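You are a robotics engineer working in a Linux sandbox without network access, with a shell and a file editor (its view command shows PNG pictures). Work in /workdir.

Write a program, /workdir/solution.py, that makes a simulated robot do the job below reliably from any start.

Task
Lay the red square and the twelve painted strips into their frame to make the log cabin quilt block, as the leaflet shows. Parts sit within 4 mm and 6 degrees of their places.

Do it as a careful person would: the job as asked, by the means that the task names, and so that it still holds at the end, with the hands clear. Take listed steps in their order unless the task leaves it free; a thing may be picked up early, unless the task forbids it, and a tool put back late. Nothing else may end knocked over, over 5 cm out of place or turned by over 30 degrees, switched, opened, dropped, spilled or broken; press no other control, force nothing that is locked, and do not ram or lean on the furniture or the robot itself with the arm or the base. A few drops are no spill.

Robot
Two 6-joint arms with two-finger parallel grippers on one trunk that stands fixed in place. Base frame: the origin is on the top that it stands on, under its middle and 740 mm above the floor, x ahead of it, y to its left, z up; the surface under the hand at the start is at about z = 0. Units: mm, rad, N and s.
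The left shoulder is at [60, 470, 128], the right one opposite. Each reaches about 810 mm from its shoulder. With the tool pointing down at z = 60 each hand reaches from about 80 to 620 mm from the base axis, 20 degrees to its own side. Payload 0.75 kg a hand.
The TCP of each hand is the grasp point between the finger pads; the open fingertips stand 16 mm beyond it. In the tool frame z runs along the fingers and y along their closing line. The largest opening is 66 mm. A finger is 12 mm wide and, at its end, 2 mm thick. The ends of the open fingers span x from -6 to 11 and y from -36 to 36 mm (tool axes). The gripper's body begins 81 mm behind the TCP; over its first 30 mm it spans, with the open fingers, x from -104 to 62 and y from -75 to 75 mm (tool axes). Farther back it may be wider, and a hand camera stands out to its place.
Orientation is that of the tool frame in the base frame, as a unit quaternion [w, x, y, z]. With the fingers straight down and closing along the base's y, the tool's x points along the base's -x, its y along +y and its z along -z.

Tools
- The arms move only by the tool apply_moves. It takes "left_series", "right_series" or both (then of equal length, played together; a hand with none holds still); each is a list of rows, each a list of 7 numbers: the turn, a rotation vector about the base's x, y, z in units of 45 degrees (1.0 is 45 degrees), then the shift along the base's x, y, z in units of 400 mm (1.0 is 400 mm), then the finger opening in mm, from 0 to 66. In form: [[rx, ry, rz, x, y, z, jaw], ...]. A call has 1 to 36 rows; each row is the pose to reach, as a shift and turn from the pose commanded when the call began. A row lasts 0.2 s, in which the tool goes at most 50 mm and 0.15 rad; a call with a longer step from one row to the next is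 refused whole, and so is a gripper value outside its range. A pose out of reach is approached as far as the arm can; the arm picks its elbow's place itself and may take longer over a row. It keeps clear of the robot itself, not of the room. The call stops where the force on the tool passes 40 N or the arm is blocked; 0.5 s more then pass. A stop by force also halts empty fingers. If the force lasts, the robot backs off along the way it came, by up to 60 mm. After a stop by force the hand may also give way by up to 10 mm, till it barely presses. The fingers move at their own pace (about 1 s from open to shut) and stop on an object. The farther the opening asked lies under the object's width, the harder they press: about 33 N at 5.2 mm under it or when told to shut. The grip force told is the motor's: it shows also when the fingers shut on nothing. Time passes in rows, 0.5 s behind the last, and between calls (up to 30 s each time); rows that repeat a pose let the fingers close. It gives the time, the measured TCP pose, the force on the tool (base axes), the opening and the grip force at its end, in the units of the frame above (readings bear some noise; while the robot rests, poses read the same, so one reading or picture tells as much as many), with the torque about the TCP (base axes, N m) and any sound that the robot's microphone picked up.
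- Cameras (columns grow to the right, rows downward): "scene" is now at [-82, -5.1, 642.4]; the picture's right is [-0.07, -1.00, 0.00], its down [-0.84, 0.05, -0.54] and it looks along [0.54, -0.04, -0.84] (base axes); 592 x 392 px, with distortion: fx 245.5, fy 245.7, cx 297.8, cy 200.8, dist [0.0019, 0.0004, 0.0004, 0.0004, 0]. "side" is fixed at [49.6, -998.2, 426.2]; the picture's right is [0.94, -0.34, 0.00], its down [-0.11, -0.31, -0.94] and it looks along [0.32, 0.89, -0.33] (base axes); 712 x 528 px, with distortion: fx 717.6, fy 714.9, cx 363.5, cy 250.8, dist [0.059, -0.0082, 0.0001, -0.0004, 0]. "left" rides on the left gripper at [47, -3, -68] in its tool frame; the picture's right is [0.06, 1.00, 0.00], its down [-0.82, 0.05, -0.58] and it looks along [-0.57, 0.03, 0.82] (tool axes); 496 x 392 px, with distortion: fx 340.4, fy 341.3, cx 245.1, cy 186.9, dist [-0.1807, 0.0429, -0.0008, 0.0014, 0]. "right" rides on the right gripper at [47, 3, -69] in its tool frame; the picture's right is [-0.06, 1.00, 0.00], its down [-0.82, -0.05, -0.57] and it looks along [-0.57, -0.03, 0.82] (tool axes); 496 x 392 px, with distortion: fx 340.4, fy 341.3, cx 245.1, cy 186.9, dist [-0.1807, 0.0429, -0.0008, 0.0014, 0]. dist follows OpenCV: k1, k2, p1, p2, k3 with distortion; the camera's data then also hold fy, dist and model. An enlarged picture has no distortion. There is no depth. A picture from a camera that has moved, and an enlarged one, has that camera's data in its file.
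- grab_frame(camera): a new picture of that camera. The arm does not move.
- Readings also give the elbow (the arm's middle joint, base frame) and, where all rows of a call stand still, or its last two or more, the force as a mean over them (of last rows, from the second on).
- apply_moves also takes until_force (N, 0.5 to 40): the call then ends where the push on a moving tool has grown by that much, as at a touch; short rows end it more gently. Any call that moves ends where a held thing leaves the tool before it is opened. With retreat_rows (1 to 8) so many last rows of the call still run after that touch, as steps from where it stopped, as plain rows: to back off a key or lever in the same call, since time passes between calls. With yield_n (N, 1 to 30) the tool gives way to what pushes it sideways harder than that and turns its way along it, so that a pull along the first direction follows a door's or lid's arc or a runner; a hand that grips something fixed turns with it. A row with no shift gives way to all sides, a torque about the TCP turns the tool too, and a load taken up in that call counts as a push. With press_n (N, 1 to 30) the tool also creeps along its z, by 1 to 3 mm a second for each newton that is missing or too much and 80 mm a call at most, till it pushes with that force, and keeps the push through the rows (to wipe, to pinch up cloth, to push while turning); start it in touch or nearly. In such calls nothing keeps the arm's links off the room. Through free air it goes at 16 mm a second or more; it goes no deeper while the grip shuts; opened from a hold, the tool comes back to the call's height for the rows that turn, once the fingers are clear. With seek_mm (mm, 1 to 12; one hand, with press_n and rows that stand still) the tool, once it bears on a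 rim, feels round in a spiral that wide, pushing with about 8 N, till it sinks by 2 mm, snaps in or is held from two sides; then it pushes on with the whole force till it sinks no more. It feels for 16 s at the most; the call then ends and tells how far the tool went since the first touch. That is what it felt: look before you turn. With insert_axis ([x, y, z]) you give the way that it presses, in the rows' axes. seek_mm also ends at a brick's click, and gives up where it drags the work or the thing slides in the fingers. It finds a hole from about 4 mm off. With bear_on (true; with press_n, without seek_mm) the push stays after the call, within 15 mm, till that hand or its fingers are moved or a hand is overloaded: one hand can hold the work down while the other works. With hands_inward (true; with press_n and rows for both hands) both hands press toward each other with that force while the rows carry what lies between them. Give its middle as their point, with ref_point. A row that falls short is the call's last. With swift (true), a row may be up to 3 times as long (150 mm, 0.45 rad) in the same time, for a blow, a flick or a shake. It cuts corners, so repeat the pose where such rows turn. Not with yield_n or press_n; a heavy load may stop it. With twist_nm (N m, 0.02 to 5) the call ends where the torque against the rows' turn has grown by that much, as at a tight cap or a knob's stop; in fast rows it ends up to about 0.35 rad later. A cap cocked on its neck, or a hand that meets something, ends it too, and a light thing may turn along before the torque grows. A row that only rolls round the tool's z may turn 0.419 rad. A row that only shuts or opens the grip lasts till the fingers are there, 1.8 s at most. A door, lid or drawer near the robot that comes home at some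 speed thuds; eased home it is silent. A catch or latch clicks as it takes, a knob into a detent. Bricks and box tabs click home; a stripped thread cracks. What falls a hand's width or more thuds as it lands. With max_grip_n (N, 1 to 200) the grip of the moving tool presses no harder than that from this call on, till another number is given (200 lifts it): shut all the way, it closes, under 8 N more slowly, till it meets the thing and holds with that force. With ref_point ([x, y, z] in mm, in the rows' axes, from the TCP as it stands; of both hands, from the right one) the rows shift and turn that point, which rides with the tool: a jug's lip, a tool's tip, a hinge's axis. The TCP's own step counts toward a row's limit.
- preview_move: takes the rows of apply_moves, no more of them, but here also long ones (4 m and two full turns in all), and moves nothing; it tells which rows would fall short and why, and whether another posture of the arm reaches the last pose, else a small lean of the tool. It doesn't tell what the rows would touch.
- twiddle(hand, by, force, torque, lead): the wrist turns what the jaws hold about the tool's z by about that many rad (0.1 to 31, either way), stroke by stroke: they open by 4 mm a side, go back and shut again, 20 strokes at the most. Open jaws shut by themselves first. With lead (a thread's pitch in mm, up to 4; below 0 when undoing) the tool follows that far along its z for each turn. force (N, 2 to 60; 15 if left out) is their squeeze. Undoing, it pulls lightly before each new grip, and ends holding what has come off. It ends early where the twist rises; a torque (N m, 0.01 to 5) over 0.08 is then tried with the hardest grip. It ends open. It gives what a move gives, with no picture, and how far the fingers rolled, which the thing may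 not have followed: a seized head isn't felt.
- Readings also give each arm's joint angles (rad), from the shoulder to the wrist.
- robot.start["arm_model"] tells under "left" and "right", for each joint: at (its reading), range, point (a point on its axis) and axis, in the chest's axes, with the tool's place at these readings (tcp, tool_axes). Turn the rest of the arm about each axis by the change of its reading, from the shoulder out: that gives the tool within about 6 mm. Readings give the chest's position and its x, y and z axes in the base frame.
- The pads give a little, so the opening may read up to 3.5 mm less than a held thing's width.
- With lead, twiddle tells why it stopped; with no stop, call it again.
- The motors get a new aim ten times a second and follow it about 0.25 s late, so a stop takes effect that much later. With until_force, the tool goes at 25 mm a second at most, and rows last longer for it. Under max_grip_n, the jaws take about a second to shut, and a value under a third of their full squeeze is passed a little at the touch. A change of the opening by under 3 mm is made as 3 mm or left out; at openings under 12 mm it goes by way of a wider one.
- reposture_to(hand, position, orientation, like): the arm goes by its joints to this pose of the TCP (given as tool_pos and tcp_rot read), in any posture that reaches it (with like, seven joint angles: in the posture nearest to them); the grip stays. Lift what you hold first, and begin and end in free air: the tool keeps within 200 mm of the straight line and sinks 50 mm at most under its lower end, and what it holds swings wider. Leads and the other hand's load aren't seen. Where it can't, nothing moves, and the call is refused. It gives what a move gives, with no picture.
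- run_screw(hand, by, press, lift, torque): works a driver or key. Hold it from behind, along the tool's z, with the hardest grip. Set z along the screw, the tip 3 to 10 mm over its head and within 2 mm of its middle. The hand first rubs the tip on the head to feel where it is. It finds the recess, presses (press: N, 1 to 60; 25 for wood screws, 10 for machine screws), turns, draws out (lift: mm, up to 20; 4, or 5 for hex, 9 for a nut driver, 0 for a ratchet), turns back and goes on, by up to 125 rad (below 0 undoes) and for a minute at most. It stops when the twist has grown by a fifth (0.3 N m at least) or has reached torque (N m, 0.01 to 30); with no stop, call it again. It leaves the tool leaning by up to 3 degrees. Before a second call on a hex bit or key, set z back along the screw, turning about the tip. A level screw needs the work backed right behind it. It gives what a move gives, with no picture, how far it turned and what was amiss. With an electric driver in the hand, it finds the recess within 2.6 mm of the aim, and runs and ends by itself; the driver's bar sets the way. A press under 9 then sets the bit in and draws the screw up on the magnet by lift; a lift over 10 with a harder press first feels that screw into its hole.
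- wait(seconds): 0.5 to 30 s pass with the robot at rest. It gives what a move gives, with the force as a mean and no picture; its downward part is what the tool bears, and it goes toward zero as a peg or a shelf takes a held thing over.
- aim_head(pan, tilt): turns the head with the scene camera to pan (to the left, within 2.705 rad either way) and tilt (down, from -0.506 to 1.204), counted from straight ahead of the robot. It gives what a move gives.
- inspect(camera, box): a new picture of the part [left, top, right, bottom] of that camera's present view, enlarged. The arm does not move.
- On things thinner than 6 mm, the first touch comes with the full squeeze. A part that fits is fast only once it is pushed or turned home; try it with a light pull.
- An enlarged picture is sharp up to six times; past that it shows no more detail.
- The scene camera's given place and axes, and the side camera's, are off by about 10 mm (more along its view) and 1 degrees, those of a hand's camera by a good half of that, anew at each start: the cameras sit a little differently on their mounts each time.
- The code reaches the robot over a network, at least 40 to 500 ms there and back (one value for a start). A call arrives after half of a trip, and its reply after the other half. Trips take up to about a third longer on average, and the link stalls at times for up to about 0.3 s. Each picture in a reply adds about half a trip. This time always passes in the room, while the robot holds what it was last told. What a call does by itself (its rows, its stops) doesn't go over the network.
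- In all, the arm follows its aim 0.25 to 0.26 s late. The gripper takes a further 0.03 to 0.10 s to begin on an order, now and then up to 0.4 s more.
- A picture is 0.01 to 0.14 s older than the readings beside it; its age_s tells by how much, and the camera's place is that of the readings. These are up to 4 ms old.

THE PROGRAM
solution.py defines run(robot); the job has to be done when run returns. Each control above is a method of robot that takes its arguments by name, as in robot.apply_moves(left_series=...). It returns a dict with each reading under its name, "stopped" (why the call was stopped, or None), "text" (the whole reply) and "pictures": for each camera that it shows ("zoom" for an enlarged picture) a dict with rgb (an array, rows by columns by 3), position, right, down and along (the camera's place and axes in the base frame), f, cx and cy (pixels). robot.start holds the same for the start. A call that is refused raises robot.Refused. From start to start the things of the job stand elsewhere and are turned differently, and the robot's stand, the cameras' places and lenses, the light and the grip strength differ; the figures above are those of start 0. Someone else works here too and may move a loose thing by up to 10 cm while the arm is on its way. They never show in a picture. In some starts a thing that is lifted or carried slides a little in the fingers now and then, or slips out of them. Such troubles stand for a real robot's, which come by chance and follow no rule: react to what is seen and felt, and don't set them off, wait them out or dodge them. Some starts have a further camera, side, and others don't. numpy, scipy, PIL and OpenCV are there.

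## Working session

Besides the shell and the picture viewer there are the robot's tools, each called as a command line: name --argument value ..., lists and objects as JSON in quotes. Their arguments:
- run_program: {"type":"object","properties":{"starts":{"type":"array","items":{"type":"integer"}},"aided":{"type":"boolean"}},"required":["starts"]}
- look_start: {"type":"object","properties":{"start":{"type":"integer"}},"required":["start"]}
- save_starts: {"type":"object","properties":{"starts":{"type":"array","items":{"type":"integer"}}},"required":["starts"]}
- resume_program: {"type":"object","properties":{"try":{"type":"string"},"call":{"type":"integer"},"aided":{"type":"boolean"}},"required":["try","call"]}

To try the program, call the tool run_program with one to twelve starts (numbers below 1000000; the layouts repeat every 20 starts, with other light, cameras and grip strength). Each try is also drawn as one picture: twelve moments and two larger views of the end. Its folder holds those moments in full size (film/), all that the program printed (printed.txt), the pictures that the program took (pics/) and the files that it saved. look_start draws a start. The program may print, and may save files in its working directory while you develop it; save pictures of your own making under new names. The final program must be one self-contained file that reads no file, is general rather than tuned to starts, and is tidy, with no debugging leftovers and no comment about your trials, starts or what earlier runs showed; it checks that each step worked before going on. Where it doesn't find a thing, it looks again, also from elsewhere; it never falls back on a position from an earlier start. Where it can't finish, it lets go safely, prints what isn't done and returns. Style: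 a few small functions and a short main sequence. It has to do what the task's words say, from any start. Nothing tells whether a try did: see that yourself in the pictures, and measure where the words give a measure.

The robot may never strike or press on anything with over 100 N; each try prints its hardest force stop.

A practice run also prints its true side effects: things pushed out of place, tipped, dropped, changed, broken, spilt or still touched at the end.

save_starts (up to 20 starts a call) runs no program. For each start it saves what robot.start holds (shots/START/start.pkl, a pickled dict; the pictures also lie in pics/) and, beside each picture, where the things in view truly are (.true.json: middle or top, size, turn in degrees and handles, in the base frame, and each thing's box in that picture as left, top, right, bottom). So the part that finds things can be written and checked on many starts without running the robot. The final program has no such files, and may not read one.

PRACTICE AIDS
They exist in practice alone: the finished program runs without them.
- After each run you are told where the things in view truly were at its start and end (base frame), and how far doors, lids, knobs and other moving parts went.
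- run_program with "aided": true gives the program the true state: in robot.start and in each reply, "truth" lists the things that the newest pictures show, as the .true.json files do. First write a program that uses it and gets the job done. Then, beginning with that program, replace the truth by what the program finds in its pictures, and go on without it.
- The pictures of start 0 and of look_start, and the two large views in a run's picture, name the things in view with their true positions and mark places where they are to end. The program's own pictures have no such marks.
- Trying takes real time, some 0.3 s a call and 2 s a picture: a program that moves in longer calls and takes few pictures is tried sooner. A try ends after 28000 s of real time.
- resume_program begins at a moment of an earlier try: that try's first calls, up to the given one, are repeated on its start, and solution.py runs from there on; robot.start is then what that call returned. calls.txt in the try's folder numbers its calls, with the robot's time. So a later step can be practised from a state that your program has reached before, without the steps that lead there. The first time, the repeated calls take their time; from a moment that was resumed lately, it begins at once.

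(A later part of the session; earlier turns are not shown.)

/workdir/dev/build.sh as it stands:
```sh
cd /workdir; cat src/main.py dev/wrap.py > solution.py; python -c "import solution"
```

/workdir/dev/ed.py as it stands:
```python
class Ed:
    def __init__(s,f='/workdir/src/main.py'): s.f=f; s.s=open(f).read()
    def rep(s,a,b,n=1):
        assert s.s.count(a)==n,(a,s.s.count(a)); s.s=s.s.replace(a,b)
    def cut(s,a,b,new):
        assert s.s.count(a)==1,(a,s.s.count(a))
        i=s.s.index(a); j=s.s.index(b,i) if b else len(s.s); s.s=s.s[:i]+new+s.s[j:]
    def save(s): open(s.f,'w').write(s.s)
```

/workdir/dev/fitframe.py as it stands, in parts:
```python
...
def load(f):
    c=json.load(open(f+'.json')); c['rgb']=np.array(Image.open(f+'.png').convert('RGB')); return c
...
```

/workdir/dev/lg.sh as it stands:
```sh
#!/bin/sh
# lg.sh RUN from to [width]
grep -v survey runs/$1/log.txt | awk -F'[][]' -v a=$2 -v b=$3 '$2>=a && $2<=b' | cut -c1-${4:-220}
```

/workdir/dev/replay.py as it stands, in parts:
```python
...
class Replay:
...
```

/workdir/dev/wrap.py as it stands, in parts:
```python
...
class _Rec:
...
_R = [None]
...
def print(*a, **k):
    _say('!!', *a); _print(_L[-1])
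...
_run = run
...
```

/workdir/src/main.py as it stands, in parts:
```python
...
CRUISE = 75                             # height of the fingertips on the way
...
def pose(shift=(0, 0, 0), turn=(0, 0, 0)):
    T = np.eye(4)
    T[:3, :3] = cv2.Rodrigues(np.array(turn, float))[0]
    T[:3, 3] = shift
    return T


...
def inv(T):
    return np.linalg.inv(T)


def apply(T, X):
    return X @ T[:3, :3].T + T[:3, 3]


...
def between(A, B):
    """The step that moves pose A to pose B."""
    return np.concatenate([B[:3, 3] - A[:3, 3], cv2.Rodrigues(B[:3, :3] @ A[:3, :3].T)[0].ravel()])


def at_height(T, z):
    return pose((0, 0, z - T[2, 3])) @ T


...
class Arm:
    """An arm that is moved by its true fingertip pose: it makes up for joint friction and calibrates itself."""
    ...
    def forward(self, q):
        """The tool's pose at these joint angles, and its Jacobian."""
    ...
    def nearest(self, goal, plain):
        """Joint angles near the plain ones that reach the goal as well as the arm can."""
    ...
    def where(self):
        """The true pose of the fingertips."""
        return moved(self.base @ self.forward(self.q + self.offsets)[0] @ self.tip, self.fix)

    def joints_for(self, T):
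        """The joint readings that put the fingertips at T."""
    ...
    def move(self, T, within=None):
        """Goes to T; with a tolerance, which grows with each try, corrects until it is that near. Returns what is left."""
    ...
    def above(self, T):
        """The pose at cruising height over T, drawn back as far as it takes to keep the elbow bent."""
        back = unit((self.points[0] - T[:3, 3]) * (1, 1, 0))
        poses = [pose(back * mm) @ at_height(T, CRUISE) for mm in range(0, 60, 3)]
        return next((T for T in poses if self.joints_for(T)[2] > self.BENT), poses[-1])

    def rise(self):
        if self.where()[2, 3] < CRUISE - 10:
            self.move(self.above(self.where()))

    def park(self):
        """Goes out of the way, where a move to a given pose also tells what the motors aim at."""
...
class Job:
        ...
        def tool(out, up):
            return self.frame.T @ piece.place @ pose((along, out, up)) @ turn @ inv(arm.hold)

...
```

```bash
cd /workdir; sh dev/lg.sh 019_start619 215 330 330
```

```text
[215] sight right True at [451.3 -96.2 41.2] innov [0.2 -0.3 0.1 -0.1 0.1 -0. ] fix [0.2 -0.3 0.1 -0.1 0. -0. ] frame:54/0.83 red s:21/1.00 scre:29/1.00 lcre:30/0.97 stea:1/1.00 ltea:3/1.00 syel:16/0.73 sblu:0/0.00 spin:0/0.00
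[215] hold [-0.7 0. 1.4] rot [-0. 0.3 0. ] w 20.5
[217] move right [445. -96. 41.1] n 2 err [-0.2 -0.4 -0.5 0. -0.1 -0.1] F-1
[218] jaw 25.0 24.6
[223] BLOCK frame [389.6 -84.8 24. ] 0.4 tilt 0 m0.95 red(0.4,-0.2,0d m87)=0,0 scre(0.2,-0.5,0d m100)=0,-1 lcre(-0.4,-0.5,0d m100)=-1,0 stea(-0.3,0.1,-0d m98)=0,0 ltea(0.7,0.2,0d m100)=1,0 syel(0.2,0.9,0d m100)=0,1 lyel(0.5,-0.2,0d m100)=0,0
[225] sight left True at [373.1 137.7 74.1] innov [-0.4 0.1 -0.2 -0.2 0.3 0. ] fix [-0.3 -0.1 -0.2 -0. 0.1 0. ] frame:1/0.50 sblu:107/0.99 spin:152/0.98 spur:20/0.91
[227] sight left True at [431.1 141.9 36.5] innov [-1.1 0.3 -0.2 -0. 0.2 0. ] fix [-0.5 0.1 -0.1 0. 0.1 0. ] sblu:71/1.00 spin:83/0.99
[228] move left [433.8 140.3 22.2] n 1 err [0.9 0.6 0.8 -0.1 -0.3 0.3] F3
[229] jaw 0 20.5
[230] PICKED left sblu [433.8 140.3 20.4] 2.6 tilt 0 m1.00 grip [0. 0. 1.8] lean 10 roll 0 hold [0.7 0. 2.4]
[230] !! the short blue strip has turned in the hand
[233] move left [135. -0.7 10.9] n 1 err [-0.5 -0.1 0.2 0.1 0.1 0.1] F3
[234] jaw 30.0 30.7
[242] BLOCK frame [389.6 -84.8 24. ] 0.4 tilt 0 m0.94 red(0.4,-0.2,0d m89)=0,0 scre(0.2,-0.5,0d m100)=0,-1 lcre(-0.4,-0.5,0d m100)=-1,0 stea(-0.4,0.1,-0d m98)=0,0 ltea(0.7,0.2,0d m100)=1,0 syel(0.2,0.9,0d m100)=0,1 lyel(0.5,-0.2,0d m100)=0,0
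[244] sight right True at [134.6 -42. 74.2] innov [-0. 0. 0.2 0. 0. 0. ] fix [-0. 0. 0.1 0. 0. -0. ] sblu:107/0.99 spur:7/1.00
[246] sight right True at [134.3 1.5 22.8] innov [-0. 0.2 -0.4 -0. 0. 0. ] fix [-0. 0.1 -0.3 0. 0. 0. ] sblu:70/1.00
[247] move right [134.6 2.1 8.9] n 1 err [-0.7 0.3 -0.9 -0.1 0.1 0.3] F2
[248] jaw 0 20.5
[249] PICKED right sblu [134.6 2.1 7.4] 89.6 tilt 0 m1.00 grip [0. 0. 1.5] lean 0 roll 0 hold [-0.3 0. -0.3]
[251] sight right True at [399.3 -23.7 74.7] innov [-0. 0. 0.1 -0.1 -0. -0. ] fix [-0. 0. 0.1 -0.1 -0. -0. ] frame:31/0.86 red s:54/0.89 scre:25/1.00 lcre:41/1.00 stea:23/0.96 ltea:23/1.00 syel:11/1.00 lyel:16/1.00 spin:0/0.00
[251] hold [-0.4 0. 0.8] rot [-0. -0.9 0. ] w 20.5
[253] sight right True at [400.7 -23.6 53.8] innov [-0.1 0.1 0.2 -0.1 -0. -0. ] fix [-0. 0.1 0.2 -0. -0. -0. ] frame:21/0.55 red s:32/0.68 scre:6/1.00 lcre:20/1.00 stea:33/0.94 ltea:17/0.81 syel:0/0.00 lyel:12/0.80 spin:0/0.00
[253] hold [-0.4 0. 0.5] rot [-0. -0.5 0. ] w 20.5
[254] move right [399.8 -23.5 41.1] n 1 err [0.3 -0. 0.8 0.1 0.2 0. ] F3
[255] sight right True at [400.2 -23.4 41.8] innov [-0. 0.3 0. 0. 0. 0. ] fix [-0. 0.2 0. 0. 0. 0. ] frame:31/0.70 red s:22/0.69 scre:0/0.00 lcre:10/1.00 stea:30/0.64 ltea:15/0.94 lyel:9/0.47 spin:0/0.00
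[255] hold [-0.5 0. 0.6] rot [-0. -0.6 -0. ] w 20.5
[257] move right [399.9 -29.5 41.2] n 2 err [0.7 0. -0.7 0. 0. -0.4] F-1
[258] jaw 25.0 24.6
[263] BLOCK frame [389.6 -84.8 24. ] 0.4 tilt 0 m0.91 red(0.3,-0.2,0d m89)=0,0 scre(0.2,-0.5,0d m100)=0,-1 lcre(-0.2,-0.5,0d m100)=0,0 stea(-0.3,0.2,-0d m100)=0,0 ltea(0.2,0.2,0d m100)=0,0 syel(0.2,0.9,0d m100)=0,1 lyel(0.4,-0.2,0d m100)=0,0 sblu(0.3,1.4,-1d m99)=0,1
[265] sight right True at [381.7 -367.1 74. ] innov [0. -0.1 -0. -0.1 0.1 -0. ] fix [-0. -0.1 -0. -0.1 0.1 -0. ] lblu:122/1.00 lpin:155/1.00 lpur:146/0.99
[267] sight right True at [440.7 -365.4 36.4] innov [-0.2 -0.3 -0. -0.1 0. -0. ] fix [-0.2 -0.2 -0. -0.1 0. -0. ] lblu:77/1.00 lpin:45/0.96 lpur:37/1.00
[268] move right [441.6 -364.9 21.9] n 1 err [0.5 0.6 -0.1 0. -0.3 0.2] F3
[269] jaw 0 20.5
[270] PICKED right lblu [441.6 -364.9 20.4] 1.7 tilt 0 m1.00 grip [0. 0. 1.5] lean 0 roll 0 hold [0.1 0. 0.9]
[272] sight right True at [328. -86.2 73.8] innov [-0.1 -0.2 0.1 0. -0. -0. ] fix [-0.1 -0.1 0.1 0. -0. -0. ] frame:39/0.95 red s:42/0.72 scre:28/1.00 lcre:30/1.00 stea:25/0.96 ltea:20/1.00 lyel:16/1.00 sblu:8/1.00 spin:0/0.00
[272] hold [0.1 0. 1.5] rot [-0. -0.5 0. ] w 20.5
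[274] sight right True at [328.7 -86. 51.7] innov [-0.4 -0.1 -0. -0. 0. 0. ] fix [-0.4 -0.1 -0. -0. 0. 0. ] frame:38/0.79 red s:27/0.77 scre:18/0.82 lcre:12/1.00 stea:7/1.00 ltea:35/0.90 lyel:0/0.00 sblu:11/0.92 spin:0/0.00
[274] hold [0. 0. 0.8] rot [-0. 0.2 0. ] w 20.5
[275] move right [328.3 -85.2 41.1] n 1 err [1.4 0.3 0.2 0. 0.1 0.2] F3
[276] sight right True at [330. -84.8 41.5] innov [-0.2 -0. 0.2 -0. -0. 0. ] fix [-0.1 -0. 0.2 -0. -0. 0. ] frame:34/0.76 red s:22/0.88 scre:11/0.69 lcre:5/1.00 stea:4/1.00 ltea:36/0.92 lyel:0/0.00 sblu:14/1.00 spin:0/0.00
[276] hold [-0. 0. 0.9] rot [-0. 0.2 0. ] w 20.5
[278] move right [334.3 -85.2 41.1] n 2 err [-0.2 -0.7 0.2 0.1 0.2 -0.2] F-1
[279] jaw 25.0 24.6
[284] BLOCK frame [389.7 -84.8 24. ] 0.4 tilt 0 m0.92 red(0.3,-0.2,0d m89)=0,0 scre(0.2,-0.5,0d m100)=0,-1 lcre(-0.2,-0.5,0d m100)=0,0 stea(-0.3,0.2,-0d m100)=0,0 ltea(0.1,0.2,0d m99)=0,0 syel(0.3,0.9,0d m99)=0,1 lyel(0.5,-0.2,0d m100)=0,0 sblu(0.2,1.1,-1d m99)=0,1 lblu(-1.3,0.4,0d m99)=-1,0
[286] sight left True at [551.9 117.4 78.7] innov [0.7 0.7 0.4 -0.1 -0.1 0. ] fix [0.1 0.1 0.1 0. -0. 0. ] spin:72/1.00 spur:6/1.00
[288] sight left True at [546.6 123.6 46.3] innov [-1.3 -0.3 -1.6 0.1 0.1 -0. ] fix [-0.2 -0.1 -0.4 -0. 0.1 -0. ] spin:62/1.00
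[290] move left [548.4 116.4 22.5] n 2 err [1.3 1.1 0.8 -0.1 -0.3 0.2] F-3
[291] jaw 0 20.5
[292] PICKED left spin [548.1 96.6 20.4] 89.1 tilt 0 m1.00 grip [19.8 0. 2.2] lean -20 roll 0 hold [20.7 0. 5.1]
[295] move left [135. 20.7 13.6] n 1 err [-1. -0.7 -0.1 -0.1 -0.1 -0.3] F2
[296] jaw 30.0 30.7
[302] sight right True at [133.4 -60.9 74.7] innov [-0. -0.1 0.3 0. 0. -0. ] fix [-0. -0. 0.3 0. 0. -0. ] spin:100/0.82 spur:0/0.00
[304] sight right True at [133.9 4.3 24.2] innov [-0.2 1.1 0.9 0.3 0. 0. ] fix [-0.1 0.9 0.7 0.3 0. 0. ] spin:75/1.00
[305] move right [134.4 3. 8.9] n 1 err [-0.8 0. 0.4 0.2 -0. -0. ] F2
[306] jaw 0 20.5
[307] PICKED right spin [134.4 3. 7.4] 90.2 tilt 0 m1.00 grip [0. 0. 1.5] lean 0 roll 0 hold [-0.3 -0. 0.8]
[309] sight right False at [391.3 -169.7 73.3] innov [0. 0. 0. 0. 0. 0.] fix [0. 0. 0. 0. 0. 0.] frame:0/0.00 red s:0/0.00 scre:4/0.09 lcre:6/0.14 stea:0/0.00 ltea:4/0.19 syel:0/0.00 lyel:0/0.00 lpin:15/1.00
[309] hold [-0.3 0. 0.4] rot [-0. 0.5 0. ] w 20.5
[309] !! the frame has moved
[312] move right [135. -0.3 8.9] n 1 err [-0.3 0.5 -1.2 0. 0.2 0.2] F4
[313] jaw 30.0 30.7
[321] BLOCK frame [383.6 -100.1 24. ] 7.7 tilt 0 m0.86 red(0.6,-0.0,-0d m90)=0,1 scre(0.2,-0.8,-0d m100)=-0,-1 lcre(-0.4,-0.3,0d m100)=-1,0 stea(0.4,0.2,-1d m95)=0,-0 ltea(0.9,-0.3,0d m99)=1,0 syel(0.4,0.3,-0d m99)=-0,0 lyel(0.2,-0.0,0d m100)=-0,0 sblu(1.0,0.9,-1d m100)=1,1 lblu(-1.1,0.1,0d m100)=-1,1
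[323] sight right True at [134.8 -61. 74.6] innov [-0. 0.1 0.6 0.2 0. 0. ] fix [-0. 0.1 0.5 0.1 -0. 0. ] frame:0/0.00 spin:105/0.86 spur:0/0.00
[325] sight right True at [135.2 0.4 23. ] innov [0.1 0.5 0.5 0.2 -0. -0. ] fix [0.1 0.4 0.4 0.2 -0. -0. ] spin:76/1.00
[326] move right [134.9 0.4 8.9] n 1 err [-0.5 0.7 0.2 0.2 -0.2 0.1] F3
[327] jaw 0 20.5
[328] PICKED right spin [134.9 0.4 7.4] 90.1 tilt 0 m1.00 grip [0. 0. 1.5] lean 0 roll 0 hold [0.3 0. 0.6]
[330] sight right True at [396.6 -183. 74.4] innov [0.1 -0.2 0.4 0.1 -0.1 0. ] fix [0.1 -0.1 0.4 0.1 -0.1 0. ] frame:1/0.20 red s:31/0.78 scre:46/1.00 lcre:38/1.00 stea:9/1.00 ltea:20/0.91 syel:33/1.00 lyel:11/0.92 sblu:0/0.00 lpin:29/1.00
[330] hold [0.3 0. 0.4] rot [0. 0.2 0. ] w 20.5
```

```bash
cd /workdir; cat dev/tr.py; python dev/tr.py 019_start619 "frame,short pink strip" 284 298; python dev/tr.py 019_start605 "frame,short yellow strip" 168 200
```

```text
# tr.py RUN name a b : truth of a piece and the tool pose by call
import sys,pickle,numpy as np
d=pickle.load(open(f'/workdir/runs/{sys.argv[1]}/rec.pkl','rb')); a,b=map(int,sys.argv[3:5]); names=sys.argv[2].split(',')
for i,(n,k,c) in enumerate(d['log'],1):
    if a<=i<=b:
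        h='left' if 'left_series' in k or k.get('hand')=='left' or k.get('camera')=='left' else 'right'
        ts=[t for t in c.get('truth') or [] if any(x in t['name'] for x in names)]
        print(i,n[:5],h[0],len(k.get(h+'_series',[])),c.get(h+'_tool_pos'),'F',np.round(c.get(h+'_wrist_force',[0])).astype(int),'w',c.get(h+'_width'),*[f"{[int(x) for x in t['centre']]} y{t['yaw']:.0f} t{t['tilt']}" for t in ts],c.get('stopped') or '')
284 inspe r 0 None F [0] w None [390, -90, 23] y90 t0 [550, 92, 21] y-91 t0 
285 apply l 21 [556.0, 124.5, 82.1] F [ 4 -1  2] w 65.6 [390, -90, 23] y90 t0 [550, 92, 21] y-91 t0 
286 grab_ l 0 None F [0] w None [390, -90, 23] y90 t0 [550, 92, 21] y-91 t0 
287 apply l 7 [551.0, 131.0, 51.7] F [-12   6   0] w 35.5 [390, -90, 23] y90 t0 [550, 92, 21] y-91 t0 
288 grab_ l 0 None F [0] w None [390, -90, 23] y90 t0 [550, 92, 21] y-91 t0 
289 apply l 6 [550.9, 122.0, 26.7] F [-13   8  -1] w 35.5 [390, -90, 23] y90 t0 [550, 92, 21] y-91 t0 
290 apply l 4 [553.8, 124.9, 28.7] F [ 4 -2 -3] w 35.5 [390, -90, 23] y90 t0 [550, 92, 21] y-91 t0 
291 apply l 2 [554.9, 124.6, 30.8] F [ 9 -7 -1] w 20.5 [390, -90, 23] y90 t0 [552, 92, 21] y-91 t0 
292 apply l 7 [557.5, 125.2, 67.5] F [13 -8 -1] w 20.5 [390, -90, 23] y90 t0 [550, 95, 56] y-91 t1 
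293 apply l 18 [147.8, 41.3, 80.7] F [ 1 -4 -2] w 20.8 [384, -105, 23] y97 t0 [136, 0, 73] y-89 t3 
294 apply l 8 [149.0, 39.1, 30.8] F [-1 -2  2] w 20.5 [384, -105, 23] y97 t0 [139, -2, 23] y-89 t3 
295 apply l 5 [145.8, 38.1, 19.1] F [ 0 -1  2] w 20.5 [384, -105, 23] y97 t0 [136, -3, 11] y-90 t3 
296 apply l 2 [144.8, 38.7, 17.8] F [0 1 2] w 30.7 [384, -105, 23] y97 t0 [135, -4, 8] y-90 t0 
297 apply l 6 [147.3, 45.0, 38.7] F [ 2 -6 -3] w 30.7 [384, -105, 23] y97 t0 [135, -4, 8] y-90 t0 
298 apply l 7 [148.6, 44.9, 81.2] F [ 0 -2 -5] w 30.7 [384, -105, 23] y97 t0 [135, -4, 8] y-90 t0 
168 inspe r 0 None F [0] w None [390, -90, 23] y90 t0 [378, 59, 21] y-174 t0 
169 apply r 22 [323.3, 32.6, 89.8] F [ -6 -13  -2] w 66.0 [390, -90, 23] y90 t0 [378, 59, 21] y-174 t0 
170 grab_ r 0 None F [0] w None [390, -90, 23] y90 t0 [378, 59, 21] y-174 t0 
171 apply r 22 [285.1, -479.7, 238.7] F [ 2  1 -1] w 35.9 [390, -90, 23] y90 t0 [378, 59, 21] y-174 t0 
172 repos r 0 [280.4, -471.8, 217.8] F [ 5 -1  3] w 35.9 [390, -90, 23] y90 t0 [378, 59, 21] y-174 t0 
173 inspe r 0 None F [0] w None [390, -90, 23] y90 t0 [378, 59, 21] y-174 t0 
174 inspe r 0 None F [0] w None [390, -90, 23] y90 t0 [378, 59, 21] y-174 t0 
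175 inspe r 0 None F [0] w None [390, -90, 23] y90 t0 [378, 59, 21] y-174 t0 
176 inspe r 0 None F [0] w None [390, -90, 23] y90 t0 [378, 59, 21] y-174 t0 
177 apply r 22 [323.2, 34.0, 91.3] F [ -6 -13  -2] w 66.0 [390, -90, 23] y90 t0 [378, 59, 21] y-174 t0 
178 grab_ r 0 None F [0] w None [390, -90, 23] y90 t0 [378, 59, 21] y-174 t0 
179 apply r 8 [372.5, 48.1, 62.8] F [ -8 -12  -1] w 35.9 [390, -90, 23] y90 t0 [378, 59, 21] y-174 t0 
180 grab_ r 0 None F [0] w None [390, -90, 23] y90 t0 [378, 59, 21] y-174 t0 
181 apply r 9 [365.4, 33.4, 45.9] F [ 9 18 21] w 35.6 [390, -91, 23] y90 t0 [378, 58, 20] y-174 t1 
182 apply r 2 [363.3, 25.3, 30.4] F [ 5  9 16] w 0.0 [390, -92, 23] y90 t0 [377, 61, 21] y-174 t0 
183 apply r 2 [362.9, 23.9, 30.9] F [ -6 -11  -1] w 6.0 [390, -92, 23] y91 t0 [377, 61, 21] y-174 t0 
184 apply r 8 [358.4, 15.4, 86.9] F [-1 -1 -3] w 6.0 [390, -92, 23] y91 t0 [377, 61, 21] y-174 t0 
185 apply r 22 [283.8, -477.3, 249.9] F [3 1 0] w 6.0 [390, -92, 23] y91 t0 [377, 61, 21] y-174 t0 
186 repos r 0 [280.5, -471.0, 218.6] F [ 3 -1  3] w 6.0 [390, -92, 23] y91 t0 [377, 61, 21] y-174 t0 
187 inspe r 0 None F [0] w None [390, -92, 23] y91 t0 [377, 61, 21] y-174 t0 
188 inspe r 0 None F [0] w None [390, -92, 23] y91 t0 [377, 61, 21] y-174 t0 
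189 inspe r 0 None F [0] w None [390, -92, 23] y91 t0 [377, 61, 21] y-174 t0 
190 inspe r 0 None F [0] w None [390, -92, 23] y91 t0 [377, 61, 21] y-174 t0 
191 apply r 36 [364.8, 35.0, 97.2] F [ -7 -14  -2] w 66.0 [390, -92, 23] y91 t0 [377, 61, 21] y-174 t0 
192 apply r 7 [369.8, 61.9, 90.1] F [-1 -2  2] w 66.0 [390, -92, 23] y91 t0 [377, 61, 21] y-174 t0 
193 grab_ r 0 None F [0] w None [390, -92, 23] y91 t0 [377, 61, 21] y-174 t0 
194 apply r 7 [365.5, 57.2, 52.2] F [ 8 14 -1] w 35.9 [390, -92, 23] y91 t0 [377, 61, 21] y-174 t0 
195 grab_ r 0 None F [0] w None [390, -92, 23] y91 t0 [377, 61, 21] y-174 t0 
196 apply r 5 [370.1, 56.0, 37.0] F [ -7 -14   0] w 35.9 [390, -92, 23] y91 t0 [377, 61, 21] y-174 t0 
197 apply r 4 [369.1, 62.6, 34.5] F [3 6 2] w 35.9 [390, -92, 23] y91 t0 [377, 61, 21] y-174 t0 
198 apply r 4 [370.4, 57.2, 37.3] F [ 7 16  0] w 35.9 [390, -92, 23] y91 t0 [377, 61, 21] y-174 t0 
199 apply r 2 [370.6, 57.2, 37.8] F [ 8 15  0] w 20.5 [390, -92, 23] y91 t0 [378, 59, 21] y-174 t0 
200 apply r 8 [370.8, 55.3, 86.7] F [ 0  0 -4] w 20.5 [390, -92, 23] y91 t0 [378, 57, 70] y-174 t0 
```

```bash
cd /workdir/dev; cat > q1.py <<'E'
# q1.py RUN a b : joint readings, commanded poses
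from dbg import *
np.set_printoptions(precision=2,suppress=True,linewidth=200)
d=pickle.load(open(f'/workdir/runs/{sys.argv[1]}/rec.pkl','rb')); a,b=map(int,sys.argv[2:4])
for i,(n,k,c) in enumerate(d['log'],1):
    if a<=i<=b and n=='apply_moves':
        h='left' if 'left_series' in k else 'right'
        rows=np.array(k[h+'_series'])
        print(i,h[0],len(rows),np.array(c[h+'_joint angles']),c[h+'_tool_pos'],'shift',rows[-1,3:6]*400,'t',c['t'], c['text'][:0])
E
python q1.py 019_start619 284 298; python q1.py 019_start605 168 200; cat replay.py
```

```text
285 l 21 [0.53 1.   0.   0.46 0.23 1.58 2.  ] [556.0, 124.5, 82.1] shift [ 274.25 -349.13 -129.39] t 589.2 
287 l 7 [0.53 0.93 0.   0.69 0.24 1.43 1.95] [551.0, 131.0, 51.7] shift [  1.85   8.32 -26.2 ] t 592.1 
289 l 6 [0.54 0.99 0.   0.65 0.24 1.41 1.94] [550.9, 122.0, 26.7] shift [ -1.9  -11.74 -25.92] t 594.9 
290 l 4 [0.53 0.99 0.   0.65 0.24 1.41 1.95] [553.8, 124.9, 28.7] shift [ 6.95  5.43 19.56] t 596.5 
291 l 2 [0.53 0.98 0.   0.66 0.24 1.4  1.95] [554.9, 124.6, 30.8] shift [0. 0. 0.] t 598.2 
292 l 7 [0.53 1.03 0.   0.45 0.23 1.58 2.  ] [557.5, 125.2, 67.5] shift [-0.83  2.97 33.11] t 600.4 
293 l 18 [1.36 0.2  0.   1.84 0.04 0.84 2.77] [147.8, 41.3, 80.7] shift [-413.33  -89.49    3.82] t 605.0 
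294 l 8 [1.35 0.29 0.   1.9  0.06 0.69 2.73] [149.0, 39.1, 30.8] shift [  3.2    0.77 -61.23] t 607.4 
295 l 5 [1.36 0.32 0.   1.91 0.07 0.66 2.73] [145.8, 38.1, 19.1] shift [ -6.3   -1.2  -11.38] t 609.2 
296 l 2 [1.36 0.32 0.   1.91 0.07 0.66 2.72] [144.8, 38.7, 17.8] shift [0. 0. 0.] t 610.7 
297 l 6 [1.35 0.27 0.   1.91 0.07 0.71 2.72] [147.3, 45.0, 38.7] shift [ 5.42  6.88 27.98] t 612.8 
298 l 7 [1.35 0.19 0.   1.85 0.05 0.84 2.74] [148.6, 44.9, 81.2] shift [ 2.31 -3.63 47.96] t 615.0 
169 r 22 [ 1.15  0.78  0.    0.83 -0.16  1.47  1.05] [323.3, 32.6, 89.8] shift [  41.81  508.   -117.78] t 318.8 
171 r 22 [-0.02 -0.44  0.    1.97 -0.02  1.62  0.  ] [285.1, -479.7, 238.7] shift [ -37.5  -519.68  141.41] t 324.0 
177 r 22 [ 1.15  0.79  0.    0.81 -0.16  1.48  1.05] [323.2, 34.0, 91.3] shift [  42.04  507.2  -117.74] t 337.1 
179 r 8 [ 1.08  1.07  0.    0.38 -0.15  1.62  0.96] [372.5, 48.1, 62.8] shift [ 54.88  13.44 -26.46] t 339.4 
181 r 9 [ 1.08  0.97  0.    0.62 -0.15  1.51  0.98] [365.4, 33.4, 45.9] shift [-16.32 -30.35 -56.36] t 341.9 
182 r 2 [ 1.07  0.99  0.    0.63 -0.15  1.54  0.98] [363.3, 25.3, 30.4] shift [0. 0. 0.] t 343.7 
183 r 2 [ 1.07  0.99  0.    0.63 -0.15  1.55  0.98] [362.9, 23.9, 30.9] shift [0. 0. 0.] t 346.0 
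184 r 8 [ 1.07  0.86  0.    0.7  -0.15  1.57  0.98] [358.4, 15.4, 86.9] shift [-0.28  0.18 95.71] t 348.2 
185 r 22 [-0.03 -0.45  0.    1.93 -0.    1.65 -0.01] [283.8, -477.3, 249.9] shift [ -75.6  -499.37  139.84] t 353.2 
191 r 36 [ 1.13  0.85  0.    0.71 -0.3   1.47 -1.94] [364.8, 35.0, 97.2] shift [  86.19  510.4  -111.66] t 369.7 
192 r 7 [ 1.15  0.95  0.    0.55 -0.32  1.47 -2.09] [369.8, 61.9, 90.1] shift [ 2.82 24.19 -6.63] t 371.7 
194 r 7 [ 1.15  0.9   0.    0.76 -0.33  1.31 -2.03] [365.5, 57.2, 52.2] shift [ -4.55  -1.7  -25.06] t 373.8 
196 r 5 [ 1.14  0.93  0.    0.75 -0.33  1.29 -2.04] [370.1, 56.0, 37.0] shift [ 11.32  -2.33 -27.38] t 375.5 
197 r 4 [ 1.15  0.95  0.    0.73 -0.33  1.29 -2.04] [369.1, 62.6, 34.5] shift [-7.16  5.67 -0.86] t 376.9 
198 r 4 [ 1.14  0.94  0.    0.74 -0.33  1.3  -2.04] [370.4, 57.2, 37.3] shift [ 6.7  -7.09 14.62] t 378.2 
199 r 2 [ 1.14  0.94  0.    0.74 -0.33  1.3  -2.04] [370.6, 57.2, 37.8] shift [0. 0. 0.] t 379.4 
200 r 8 [ 1.14  0.93  0.    0.6  -0.32  1.45 -2.09] [370.8, 55.3, 86.7] shift [-1.14 -0.46 55.99] t 381.6 
"""replay a recorded run offline: python dev/replay.py RUN [ncalls]"""
import sys, pickle, glob, json, numpy as np
from PIL import Image
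class Done(BaseException): pass
class Replay:
    replay=True
    class Refused(Exception): pass
    def __init__(s, run, stop=10**9, strict=False):
        d=pickle.load(open(f'/workdir/runs/{run}/rec.pkl','rb'))
        s.start,s.log,s.i,s.stop,s.strict=d['start'],d['log'],0,stop,strict
        s.files=sorted([f for f in glob.glob(f'/workdir/runs/{run}/pics/*.png') if not f.split('/')[-1].startswith('000_')], key=lambda f:int(f.split('/')[-1].split('_')[0]))
        s.k=0
    def __getattr__(s,name):
        def call(**kw):
            if s.i>=min(len(s.log),s.stop): raise Done()
            n,k,r=s.log[s.i]; s.i+=1
            if n!=name: print('DIVERGED at',s.i,n,name); raise Done()
            r=dict(r); r['pictures']={c:dict(p) for c,p in r['pictures'].items()}
            for c,p in r['pictures'].items():
                s.last=s.files[s.k]; p['rgb']=np.array(Image.open(s.files[s.k]).convert('RGB')); s.k+=1
            return r
        return call
def picfile(run,call):
    r=Replay(run); k=sum(len(x[2]['pictures']) for x in r.log[:call-1]); return r.files[k]
if __name__=='__main__':
    sys.path.insert(0,'/workdir'); import solution
    try: solution.run(Replay(sys.argv[1], int(sys.argv[2]) if len(sys.argv)>2 else 10**9))
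    except Done: pass
```

```bash
cd /workdir/dev; cat > q2.py <<'E'
# q2.py RUN a b : replay, show goal / aim / reached joints
from dbg import *
np.set_printoptions(precision=3,suppress=True,linewidth=200)
run=sys.argv[1]; a,b=map(int,sys.argv[2:4]); R=Replay(run,b)
old=S.Arm.step_to
def st(arm,goal):
    q0=arm.q.copy(); aim0=arm.aim.copy(); n=R.i+1
    try: old(arm,goal)
    finally:
        if R.i>=a:
            print(n,arm.hand,'\n  from',q0,'\n  goal',goal,'\n  aim ',arm.aim,'\n  got ',arm.q,'\n  read',np.array(R.log[R.i-1][2][arm.hand+'_joint angles'])[arm.JOINTS],'\n  way',arm.way,'bias',arm.bias,'off',arm.offsets,
              '\n  err',(arm.forward(arm.q)[0]-arm.forward(goal)[0])[:3,3].round(1))
S.Arm.step_to=st
S._print=lambda *a:None
try: S._R[0]=S._Rec(R); S._run(S._R[0])
except Done: pass
E
(time python q2.py 019_start605 177 184 > /tmp/q605.txt 2>&1 &) ; time python q2.py 019_start619 285 294 > /tmp/q619.txt 2>&1; cat /tmp/q605.txt /tmp/q619.txt
```

```text
177 right 
  from [-0.008 -0.45   2.042 -0.     1.562 -0.   ] 
  goal [ 1.145  0.779  0.83  -0.164  1.463  1.053] 
  aim  [ 1.152  0.769  0.815 -0.167  1.465  1.058] 
  got  [ 1.146  0.791  0.808 -0.163  1.479  1.049] 
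  read [ 1.147  0.792  0.806 -0.162  1.48   1.049] 
  way [ 1.  1. -1. -1.  1.  1.] bias [ 0.     0.007 -0.012  0.001  0.009 -0.003] off [ 0.015  0.004 -0.007  0.015 -0.006 -0.007] 
  err [-0.2  1.2 -0.4]
179 right 
  from [ 1.146  0.791  0.808 -0.163  1.479  1.049] 
  goal [ 1.08   1.108  0.288 -0.157  1.665  0.957] 
  aim  [ 1.074  1.095  0.277 -0.155  1.663  0.952] 
  got  [ 1.078  1.076  0.356 -0.153  1.633  0.961] 
  read [ 1.079  1.066  0.375 -0.152  1.623  0.962] 
  way [-1.  1. -1.  1.  1. -1.] bias [-0.001 -0.012  0.012  0.003 -0.012  0.002] off [ 0.015  0.004 -0.006  0.015 -0.007 -0.007] 
  err [-0.2 -1.9 -1.4]
181 right 
  from [ 1.078  1.076  0.356 -0.153  1.633  0.961] 
  goal [ 1.077  1.034  0.656 -0.149  1.538  0.975] 
  aim  [ 1.074  0.999  0.65  -0.155  1.539  0.979] 
  got  [ 1.078  0.97   0.62  -0.156  1.517  0.98 ] 
  read [ 1.079  0.967  0.625 -0.155  1.513  0.983] 
  way [-1. -1.  1.  1. -1.  1.] bias [-0.001 -0.012 -0.012  0.003 -0.012  0.004] off [ 0.015  0.004 -0.006  0.015 -0.007 -0.007] 
  err [ 9.6 16.3 47.8]
184 right 
  from [ 1.072  0.991  0.627 -0.151  1.547  0.983] 
  goal [ 1.073  0.958  0.488 -0.153  1.718  0.96 ] 
  aim  [ 1.072  0.834  0.686 -0.151  1.571  0.982] 
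  got  [ 1.072  0.858  0.695 -0.151  1.572  0.982] 
  read [ 1.072  0.857  0.7   -0.152  1.569  0.984] 
  way [-1. -1. -1.  1.  1. -1.] bias [-0.001 -0.004 -0.004  0.003 -0.004  0.001] off [ 0.015  0.004 -0.006  0.015 -0.007 -0.007] 
  err [-1.4 -3.4 -4.8]
185 right 
  from [ 1.072  0.858  0.695 -0.151  1.572  0.982] 
  goal [-0.023 -0.436  1.975 -0.022  1.618 -0.002] 
  aim  [ 1.072  0.834  0.686 -0.151  1.571  0.982] 
  got  [ 1.072  0.858  0.695 -0.151  1.572  0.982] 
  read [ 1.072  0.857  0.7   -0.152  1.569  0.984] 
  way [-1. -1. -1. -1.  1. -1.] bias [-0.    -0.001 -0.001  0.001 -0.001  0.   ] off [ 0.015  0.004 -0.006  0.015 -0.007 -0.007] 
  err [  74.7  495.1 -148.1]
285 left 
  from [ 0.005 -0.449  2.043 -0.004  1.562 -0.01 ] 
  goal [0.533 0.992 0.477 0.231 1.576 2.006] 
  aim  [0.539 0.982 0.462 0.234 1.577 2.011] 
  got  [0.534 0.998 0.457 0.229 1.581 2.006] 
  read [0.534 0.997 0.457 0.229 1.58  2.005] 
  way [ 1.  1. -1.  1.  1.  1.] bias [ 0.001  0.003 -0.012 -0.001  0.003 -0.   ] off [-0.011 -0.009 -0.002  0.072 -0.069  0.062] 
  err [ 1.7 -1.2  3. ]
287 left 
  from [0.534 0.998 0.457 0.229 1.581 2.006] 
  goal [0.529 0.965 0.659 0.24  1.436 1.949] 
  aim  [0.523 0.924 0.661 0.244 1.431 1.944] 
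  got  [0.526 0.933 0.684 0.239 1.432 1.951] 
  read [0.527 0.932 0.686 0.237 1.429 1.951] 
  way [-1. -1.  1.  1. -1. -1.] bias [-0.002 -0.012  0.011 -0.002 -0.001  0.001] off [-0.012 -0.01  -0.001  0.073 -0.071  0.061] 
  err [-0.3  2.6 11.2]
289 left 
  from [0.526 0.933 0.684 0.239 1.432 1.951] 
  goal [0.535 0.991 0.65  0.24  1.414 1.95 ] 
  aim  [0.542 0.984 0.632 0.244 1.412 1.944] 
  got  [0.539 0.994 0.649 0.24  1.416 1.945] 
  read [0.539 0.991 0.653 0.241 1.414 1.944] 
  way [ 1.  1. -1.  1. -1. -1.] bias [ 0.002 -0.002  0.003 -0.002 -0.001  0.001] off [-0.01  -0.008 -0.004  0.07  -0.069  0.063] 
  err [-1.7 -1.9 -1.3]
290 left 
  from [0.539 0.994 0.649 0.24  1.416 1.945] 
  goal [0.535 0.991 0.65  0.24  1.414 1.95 ] 
  aim  [0.528 0.952 0.632 0.244 1.412 1.955] 
  got  [0.532 0.987 0.658 0.241 1.407 1.948] 
  read [0.532 0.988 0.653 0.241 1.41  1.95 ] 
  way [-1. -1. -1.  1. -1.  1.] bias [-0.001 -0.003  0.003 -0.002 -0.001 -0.001] off [-0.01  -0.008 -0.004  0.07  -0.069  0.063] 
  err [1.2 1.  0.7]
292 left 
  from [0.532 0.983 0.657 0.239 1.403 1.95 ] 
  goal [0.533 0.996 0.467 0.231 1.573 2.004] 
  aim  [0.528 0.987 0.45  0.23  1.574 2.009] 
  got  [0.53  1.03  0.442 0.233 1.58  2.   ] 
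  read [0.531 1.028 0.449 0.234 1.578 2.   ] 
  way [-1.  1. -1. -1.  1.  1.] bias [-0.001  0.012 -0.012  0.     0.004 -0.002] off [-0.01  -0.008 -0.004  0.07  -0.069  0.063] 
  err [  1.2   0.6 -12.7]
293 left 
  from [0.53  1.03  0.442 0.233 1.58  2.   ] 
  goal [1.354 0.213 1.826 0.04  0.841 2.763] 
  aim  [1.36  0.179 1.828 0.037 0.836 2.769] 
  got  [1.356 0.204 1.839 0.038 0.838 2.769] 
  read [1.356 0.202 1.84  0.038 0.836 2.768] 
  way [ 1. -1.  1. -1. -1.  1.] bias [ 0.001 -0.002  0.004 -0.001 -0.     0.003] off [-0.01  -0.008 -0.004  0.07  -0.069  0.063] 
  err [-1.3  3.   0.3]
294 left 
  from [1.356 0.204 1.839 0.038 0.838 2.769] 
  goal [1.353 0.297 1.895 0.062 0.689 2.734] 
  aim  [1.347 0.291 1.892 0.065 0.686 2.728] 
  got  [1.35  0.294 1.898 0.06  0.686 2.733] 
  read [1.349 0.293 1.899 0.061 0.686 2.731] 
  way [-1.  1.  1.  1. -1. -1.] bias [-0.002 -0.002  0.003 -0.002 -0.002  0.   ] off [-0.01  -0.008 -0.004  0.07  -0.069  0.063] 
  err [1.8 0.4 0.7]
295 left 
  from [1.35  0.294 1.898 0.06  0.686 2.733] 
  goal [1.353 0.318 1.906 0.069 0.657 2.726] 
  aim  [1.347 0.291 1.892 0.065 0.686 2.728] 
  got  [1.35  0.294 1.898 0.06  0.686 2.733] 
  read [1.349 0.293 1.899 0.061 0.686 2.731] 
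  way [ 1.  1.  1.  1. -1. -1.] bias [-0.001 -0.002  0.003 -0.002 -0.002  0.   ] off [-0.01  -0.008 -0.004  0.07  -0.069  0.063] 
  err [ 2.2  0.3 11.6]
real	0m33.971s
user	0m31.861s
sys	0m1.079s

real	0m34.803s
user	0m34.417s
sys	0m0.729s
```

```bash
cd /workdir/dev; cat > q3.py <<'E'
from dbg import *
import time
np.set_printoptions(precision=3,suppress=True,linewidth=200)
R=Replay('019_start605'); arm=S.Arm(R,'right'); rng=np.random.default_rng(0)
tests=[]
while len(tests)<600:
    T=S.pose((rng.uniform(130,560),rng.uniform(-560,200),rng.uniform(10,80)),(0,0,rng.uniform(-3.14,3.14)))@S.pose(turn=(0,np.pi+rng.choice([0,10,-10,20,-20,30,-30])*S.DEG,0))
    d=np.linalg.norm(S.apply(T@S.inv(arm.tip),np.array([0,0,-200]))-arm.points[1])
    if 300<d<640 and (d>560 or rng.random()<.2): tests.append((d,T))
print(arm.points, arm.tool[:3,3], np.linalg.norm(arm.points[4]-arm.tool[:3,3]))
def lm(c,n=25):
    def inverse(self, goal, q):
        for k in range(n):
            T, J = self.forward(q)
            J, e = J*self.WEIGHTS[:,None], S.between(T, goal)*self.WEIGHTS
            step = np.linalg.solve(J.T@J + c*(e@e)*np.eye(6), J.T@e)
            q = q + step
            q[2] = max(q[2], self.STRETCHED)
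            if abs(step).max() < 1e-4: break
        self.its.append(k)
        return q
    return inverse
for name,f in [('old',S.Arm.inverse)]+[(c,lm(c)) for c in (.1,.3,.6,1)]:
    S.Arm.inverse=f; arm.its=[0]; t0=time.time(); out=[]
    for d,T in tests:
        q=arm.joints_for(T); e=S.between(arm.forward(q)[0]@arm.tip,T)*arm.WEIGHTS
        out.append((d,np.linalg.norm(e),q[2]))
    out=np.array(out); ok=out[:,1]<.1
    print(name,f'{time.time()-t0:.1f}s its {np.mean(arm.its):.1f}',[f'{ok[(out[:,0]>a)&(out[:,0]<=b)].mean():.2f}' for a,b in ((300,560),(560,590),(590,598),(598,603),(603,606),(606,640))],'false q2',((~ok)&(out[:,2]>.28)).sum(), out[(~ok)&(out[:,2]>.28)][:4].tolist())
E
python q3.py
```

```text
[[  59.8 -470.1   80. ]
 [  59.8 -470.1  128. ]
 [ 126.7 -388.4  415.1]
 [ 253.2 -233.6  421.3]
 [ 316.5 -156.3  424.4]
 [ 315.  -158.   319.7]] [ 313.7 -159.6  224.7] 199.74688983811487
old 0.7s its 0.0 ['1.00', '1.00', '1.00', '1.00', '0.92', '0.00'] false q2 16 [[638.1518993368855, 580.5284345117481, 0.65], [613.5538901161842, 8.660934319907263, 0.3054952550313224], [613.0946561417087, 9.394268160299658, 0.3250228080473635], [609.3840089613647, 29.972347241485476, 0.6499999999999999]]
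0.1 1.0s its 8.6 ['1.00', '1.00', '1.00', '1.00', '0.92', '0.00'] false q2 0 []
0.3 1.0s its 8.8 ['1.00', '1.00', '1.00', '1.00', '0.92', '0.00'] false q2 0 []
0.6 1.0s its 9.1 ['1.00', '1.00', '1.00', '1.00', '0.92', '0.00'] false q2 0 []
1 1.0s its 9.3 ['1.00', '1.00', '1.00', '1.00', '0.92', '0.00'] false q2 0 []
```

```bash
cd /workdir/dev; cat > q4.py <<'E'
from dbg import *
np.set_printoptions(precision=3,suppress=True,linewidth=200)
run=sys.argv[1]; a,b=map(int,sys.argv[2:4]); R=Replay(run,b)
old=S.Arm.move
def mv(arm,T,within=None):
    if R.i>=a:
        q=arm.joints_for(T); arm.q,q0=q,arm.q; W=arm.where(); arm.q=q0
        print(R.i+1,'T',T[:3,3],'z axis',T[:3,2],'q',q,'resid',S.between(W,T),'d',np.linalg.norm(S.apply(T,np.array([0,0,-217]))-arm.points[1]))
    return old(arm,T,within)
S.Arm.move=mv
S._print=lambda *a:None
try: S._R[0]=S._Rec(R); S._run(S._R[0])
except Done: pass
E
python q4.py 019_start605 168 184
```

```text
169 T [310.063  43.456  75.   ] z axis [ 0.172  0.021 -0.985] q [ 1.146  0.779  0.829 -0.164  1.461  1.055] resid [ 0. -0. -0.  0.  0.  0.] d 574.5896024953839
171 T [364.195  69.724  36.969] z axis [ 0.172  0.022 -0.985] q [ 1.08   1.153  0.257 -0.158  1.707  0.95 ] resid [ 8.299 15.616  7.648  0.05  -0.027  0.   ] d 610.4144388053118
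171 T [ 280. -470.  220.] z axis [ 0.  0. -1.] q [-0.022 -0.436  1.975 -0.023  1.618 -0.002] resid [-0. -0.  0.  0.  0.  0.] d 379.43253682308267
177 T [310.382  43.637  75.   ] z axis [ 0.172  0.022 -0.985] q [ 1.145  0.779  0.83  -0.164  1.463  1.053] resid [ 0. -0. -0.  0.  0.  0.] d 574.8041915583525
179 T [364.251  69.6    36.969] z axis [ 0.172  0.022 -0.985] q [ 1.08   1.108  0.288 -0.157  1.665  0.957] resid [  4.686   8.103 -10.37   -0.001  -0.002   0.   ] d 610.3337520022634
181 T [366.846  70.024  22.197] z axis [ 0.172  0.022 -0.985] q [ 1.077  1.034  0.656 -0.149  1.538  0.975] resid [25.009 44.14  40.771  0.144 -0.084  0.003] d 609.1058456360141
184 T [346.345  28.532  75.   ] z axis [ 0.119 -0.068 -0.991] q [ 1.073  0.958  0.488 -0.153  1.718  0.96 ] resid [ 0. -0. -0.  0.  0.  0.] d 598.0477462385461
185 T [ 280. -470.  220.] z axis [ 0.  0. -1.] q [-0.023 -0.436  1.975 -0.022  1.618 -0.002] resid [-0. -0.  0.  0.  0.  0.] d 379.43253682308267
```

```bash
cd /workdir/dev; cat > /tmp/e.py <<'E'
import sys; sys.path.insert(0,'/workdir/dev')
from ed import Ed
e=Ed()
e.rep("""    STRETCHED, BENT = .25, .45                                  # the elbow at full reach, and safely short of it
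""","""    STRETCHED, BENT, EASY = .25, .45, .7                        # the elbow at full reach, at least, and at ease
""")
e.cut("    def inverse(self, goal, q):","    def nearest(",'''    def inverse(self, goal, q):
        """Joint angles for the tool's pose, by damped steps from q; the elbow ends stretched if it is out of reach."""
        for _ in range(25):
            T, J = self.forward(q)
            J, error = J * self.WEIGHTS[:, None], between(T, goal) * self.WEIGHTS
            step = np.linalg.solve(J.T @ J + .3 * error @ error * np.eye(6), J.T @ error)
            q = q + step
            q[2] = max(q[2], self.STRETCHED)
            if abs(step).max() < 1e-4:
                break
        return q

''')
e.rep("return 8 * max(0, .8 - q[2]) + .1 * abs(q[5])","return 100 * max(0, .8 - q[2]) ** 2 + .1 * abs(q[5])")
e.rep("for mm in range(0, 60, 3)]","for mm in range(0, 80, 3)]")
e.rep("self.joints_for(T)[2] > self.BENT), poses[-1])","self.joints_for(T)[2] > self.EASY), poses[-1])")
e.cut("    def rise(self):","    def park(",'''    def rise(self):
        """Goes up to cruising height; straight up at first where it has to draw back far."""
        for _ in range(4):
            T = self.where()
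            if T[2, 3] > CRUISE - 8:
                break
            goal = self.above(T)
            self.move(at_height(T, 48) if T[2, 3] < 30 and np.linalg.norm((goal - T)[:2, 3]) > 13 else goal)

''')
e.save()
E
python /tmp/e.py; cd ..; sh dev/build.sh; (cd dev; python s2.py > /tmp/s2.txt &) ; time python dev/s1.py; cat /tmp/s2.txt
```

```text
0 7s l>r r l>r r r l1>r r l2 r l>r r l1 r
1 3s l r l r10/0/-10 r l r-1 l r0/-90/0>r l-1 r1 l r
2 6s r r r-2 r r r20/0/-13 r l-2 r l>r r l1 r
3 6s r-20/0/7 r r r r l1>r r l2 r l>r r l1 r
4 7s r-1 r l>r r r l1>r r l2 r l>r r l1 r
5 5s r0/-10/0 r l>r r r r-2 r l2 r r2 r l1 r
6 6s l>r r r r r l2>r r l2 r l>r r l-1 r
7 10s r1 r l>r r r r2 r l>r r l>r r l>r r
8 7s l>r r r r20/0/-10 r l>r r l2 r l>r r l1 r
9 7s r1 r l2 l10/0/-10 r l>r r2 l r l>r r20/0/-23 l r
10 7s l>r r l>r r-1 r l>r r l30/0/-16 r l>r r l1 r
11 10s r r l>r r r r-10/0/13 r l>r r l>r r l-20/0/23 r
12 6s r r l-20/0/10 r1 r l>r r l r l>r r-1 l r
13 7s l>r r r1 r1 r l>r r3 l2 r l>r r l1 r
14 7s r r l>r r r l>r r l-20/0/16 r l>r r l10/0/-23 r
15 7s r r l>r r r l-2>r r l2 r l>r r l10/0/-23 r
16 5s l0/20/0 r r r r l-20/0/13>r r l-1 r l>r r l-1 r
17 3s l r l-1 l r l20/0/-13 r-10/0/16 l r l>r r10/0/-23 l r
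18 6s r0/-20/0 r-30/0/7 l>r r r r-1 r l2 r l>r r l-1 r
19 6s l>r r r-1 r r r2 r l2 r l2>r r l1 r
[[ 57.3 223.6  70.1   0.5   0. ]
 [ 61.4 251.7 101.1   0.6   0. ]
 [ 63.3 312.2 145.5   0.7   0. ]
 [ 65.4 449.1 264.    1.1   0. ]
 [ 66.1 551.3 459.1   1.6   0. ]
 [ 66.4 582.6 623.9   1.8   0. ]]
real	2m7.835s
user	2m7.491s
sys	0m0.047s
```

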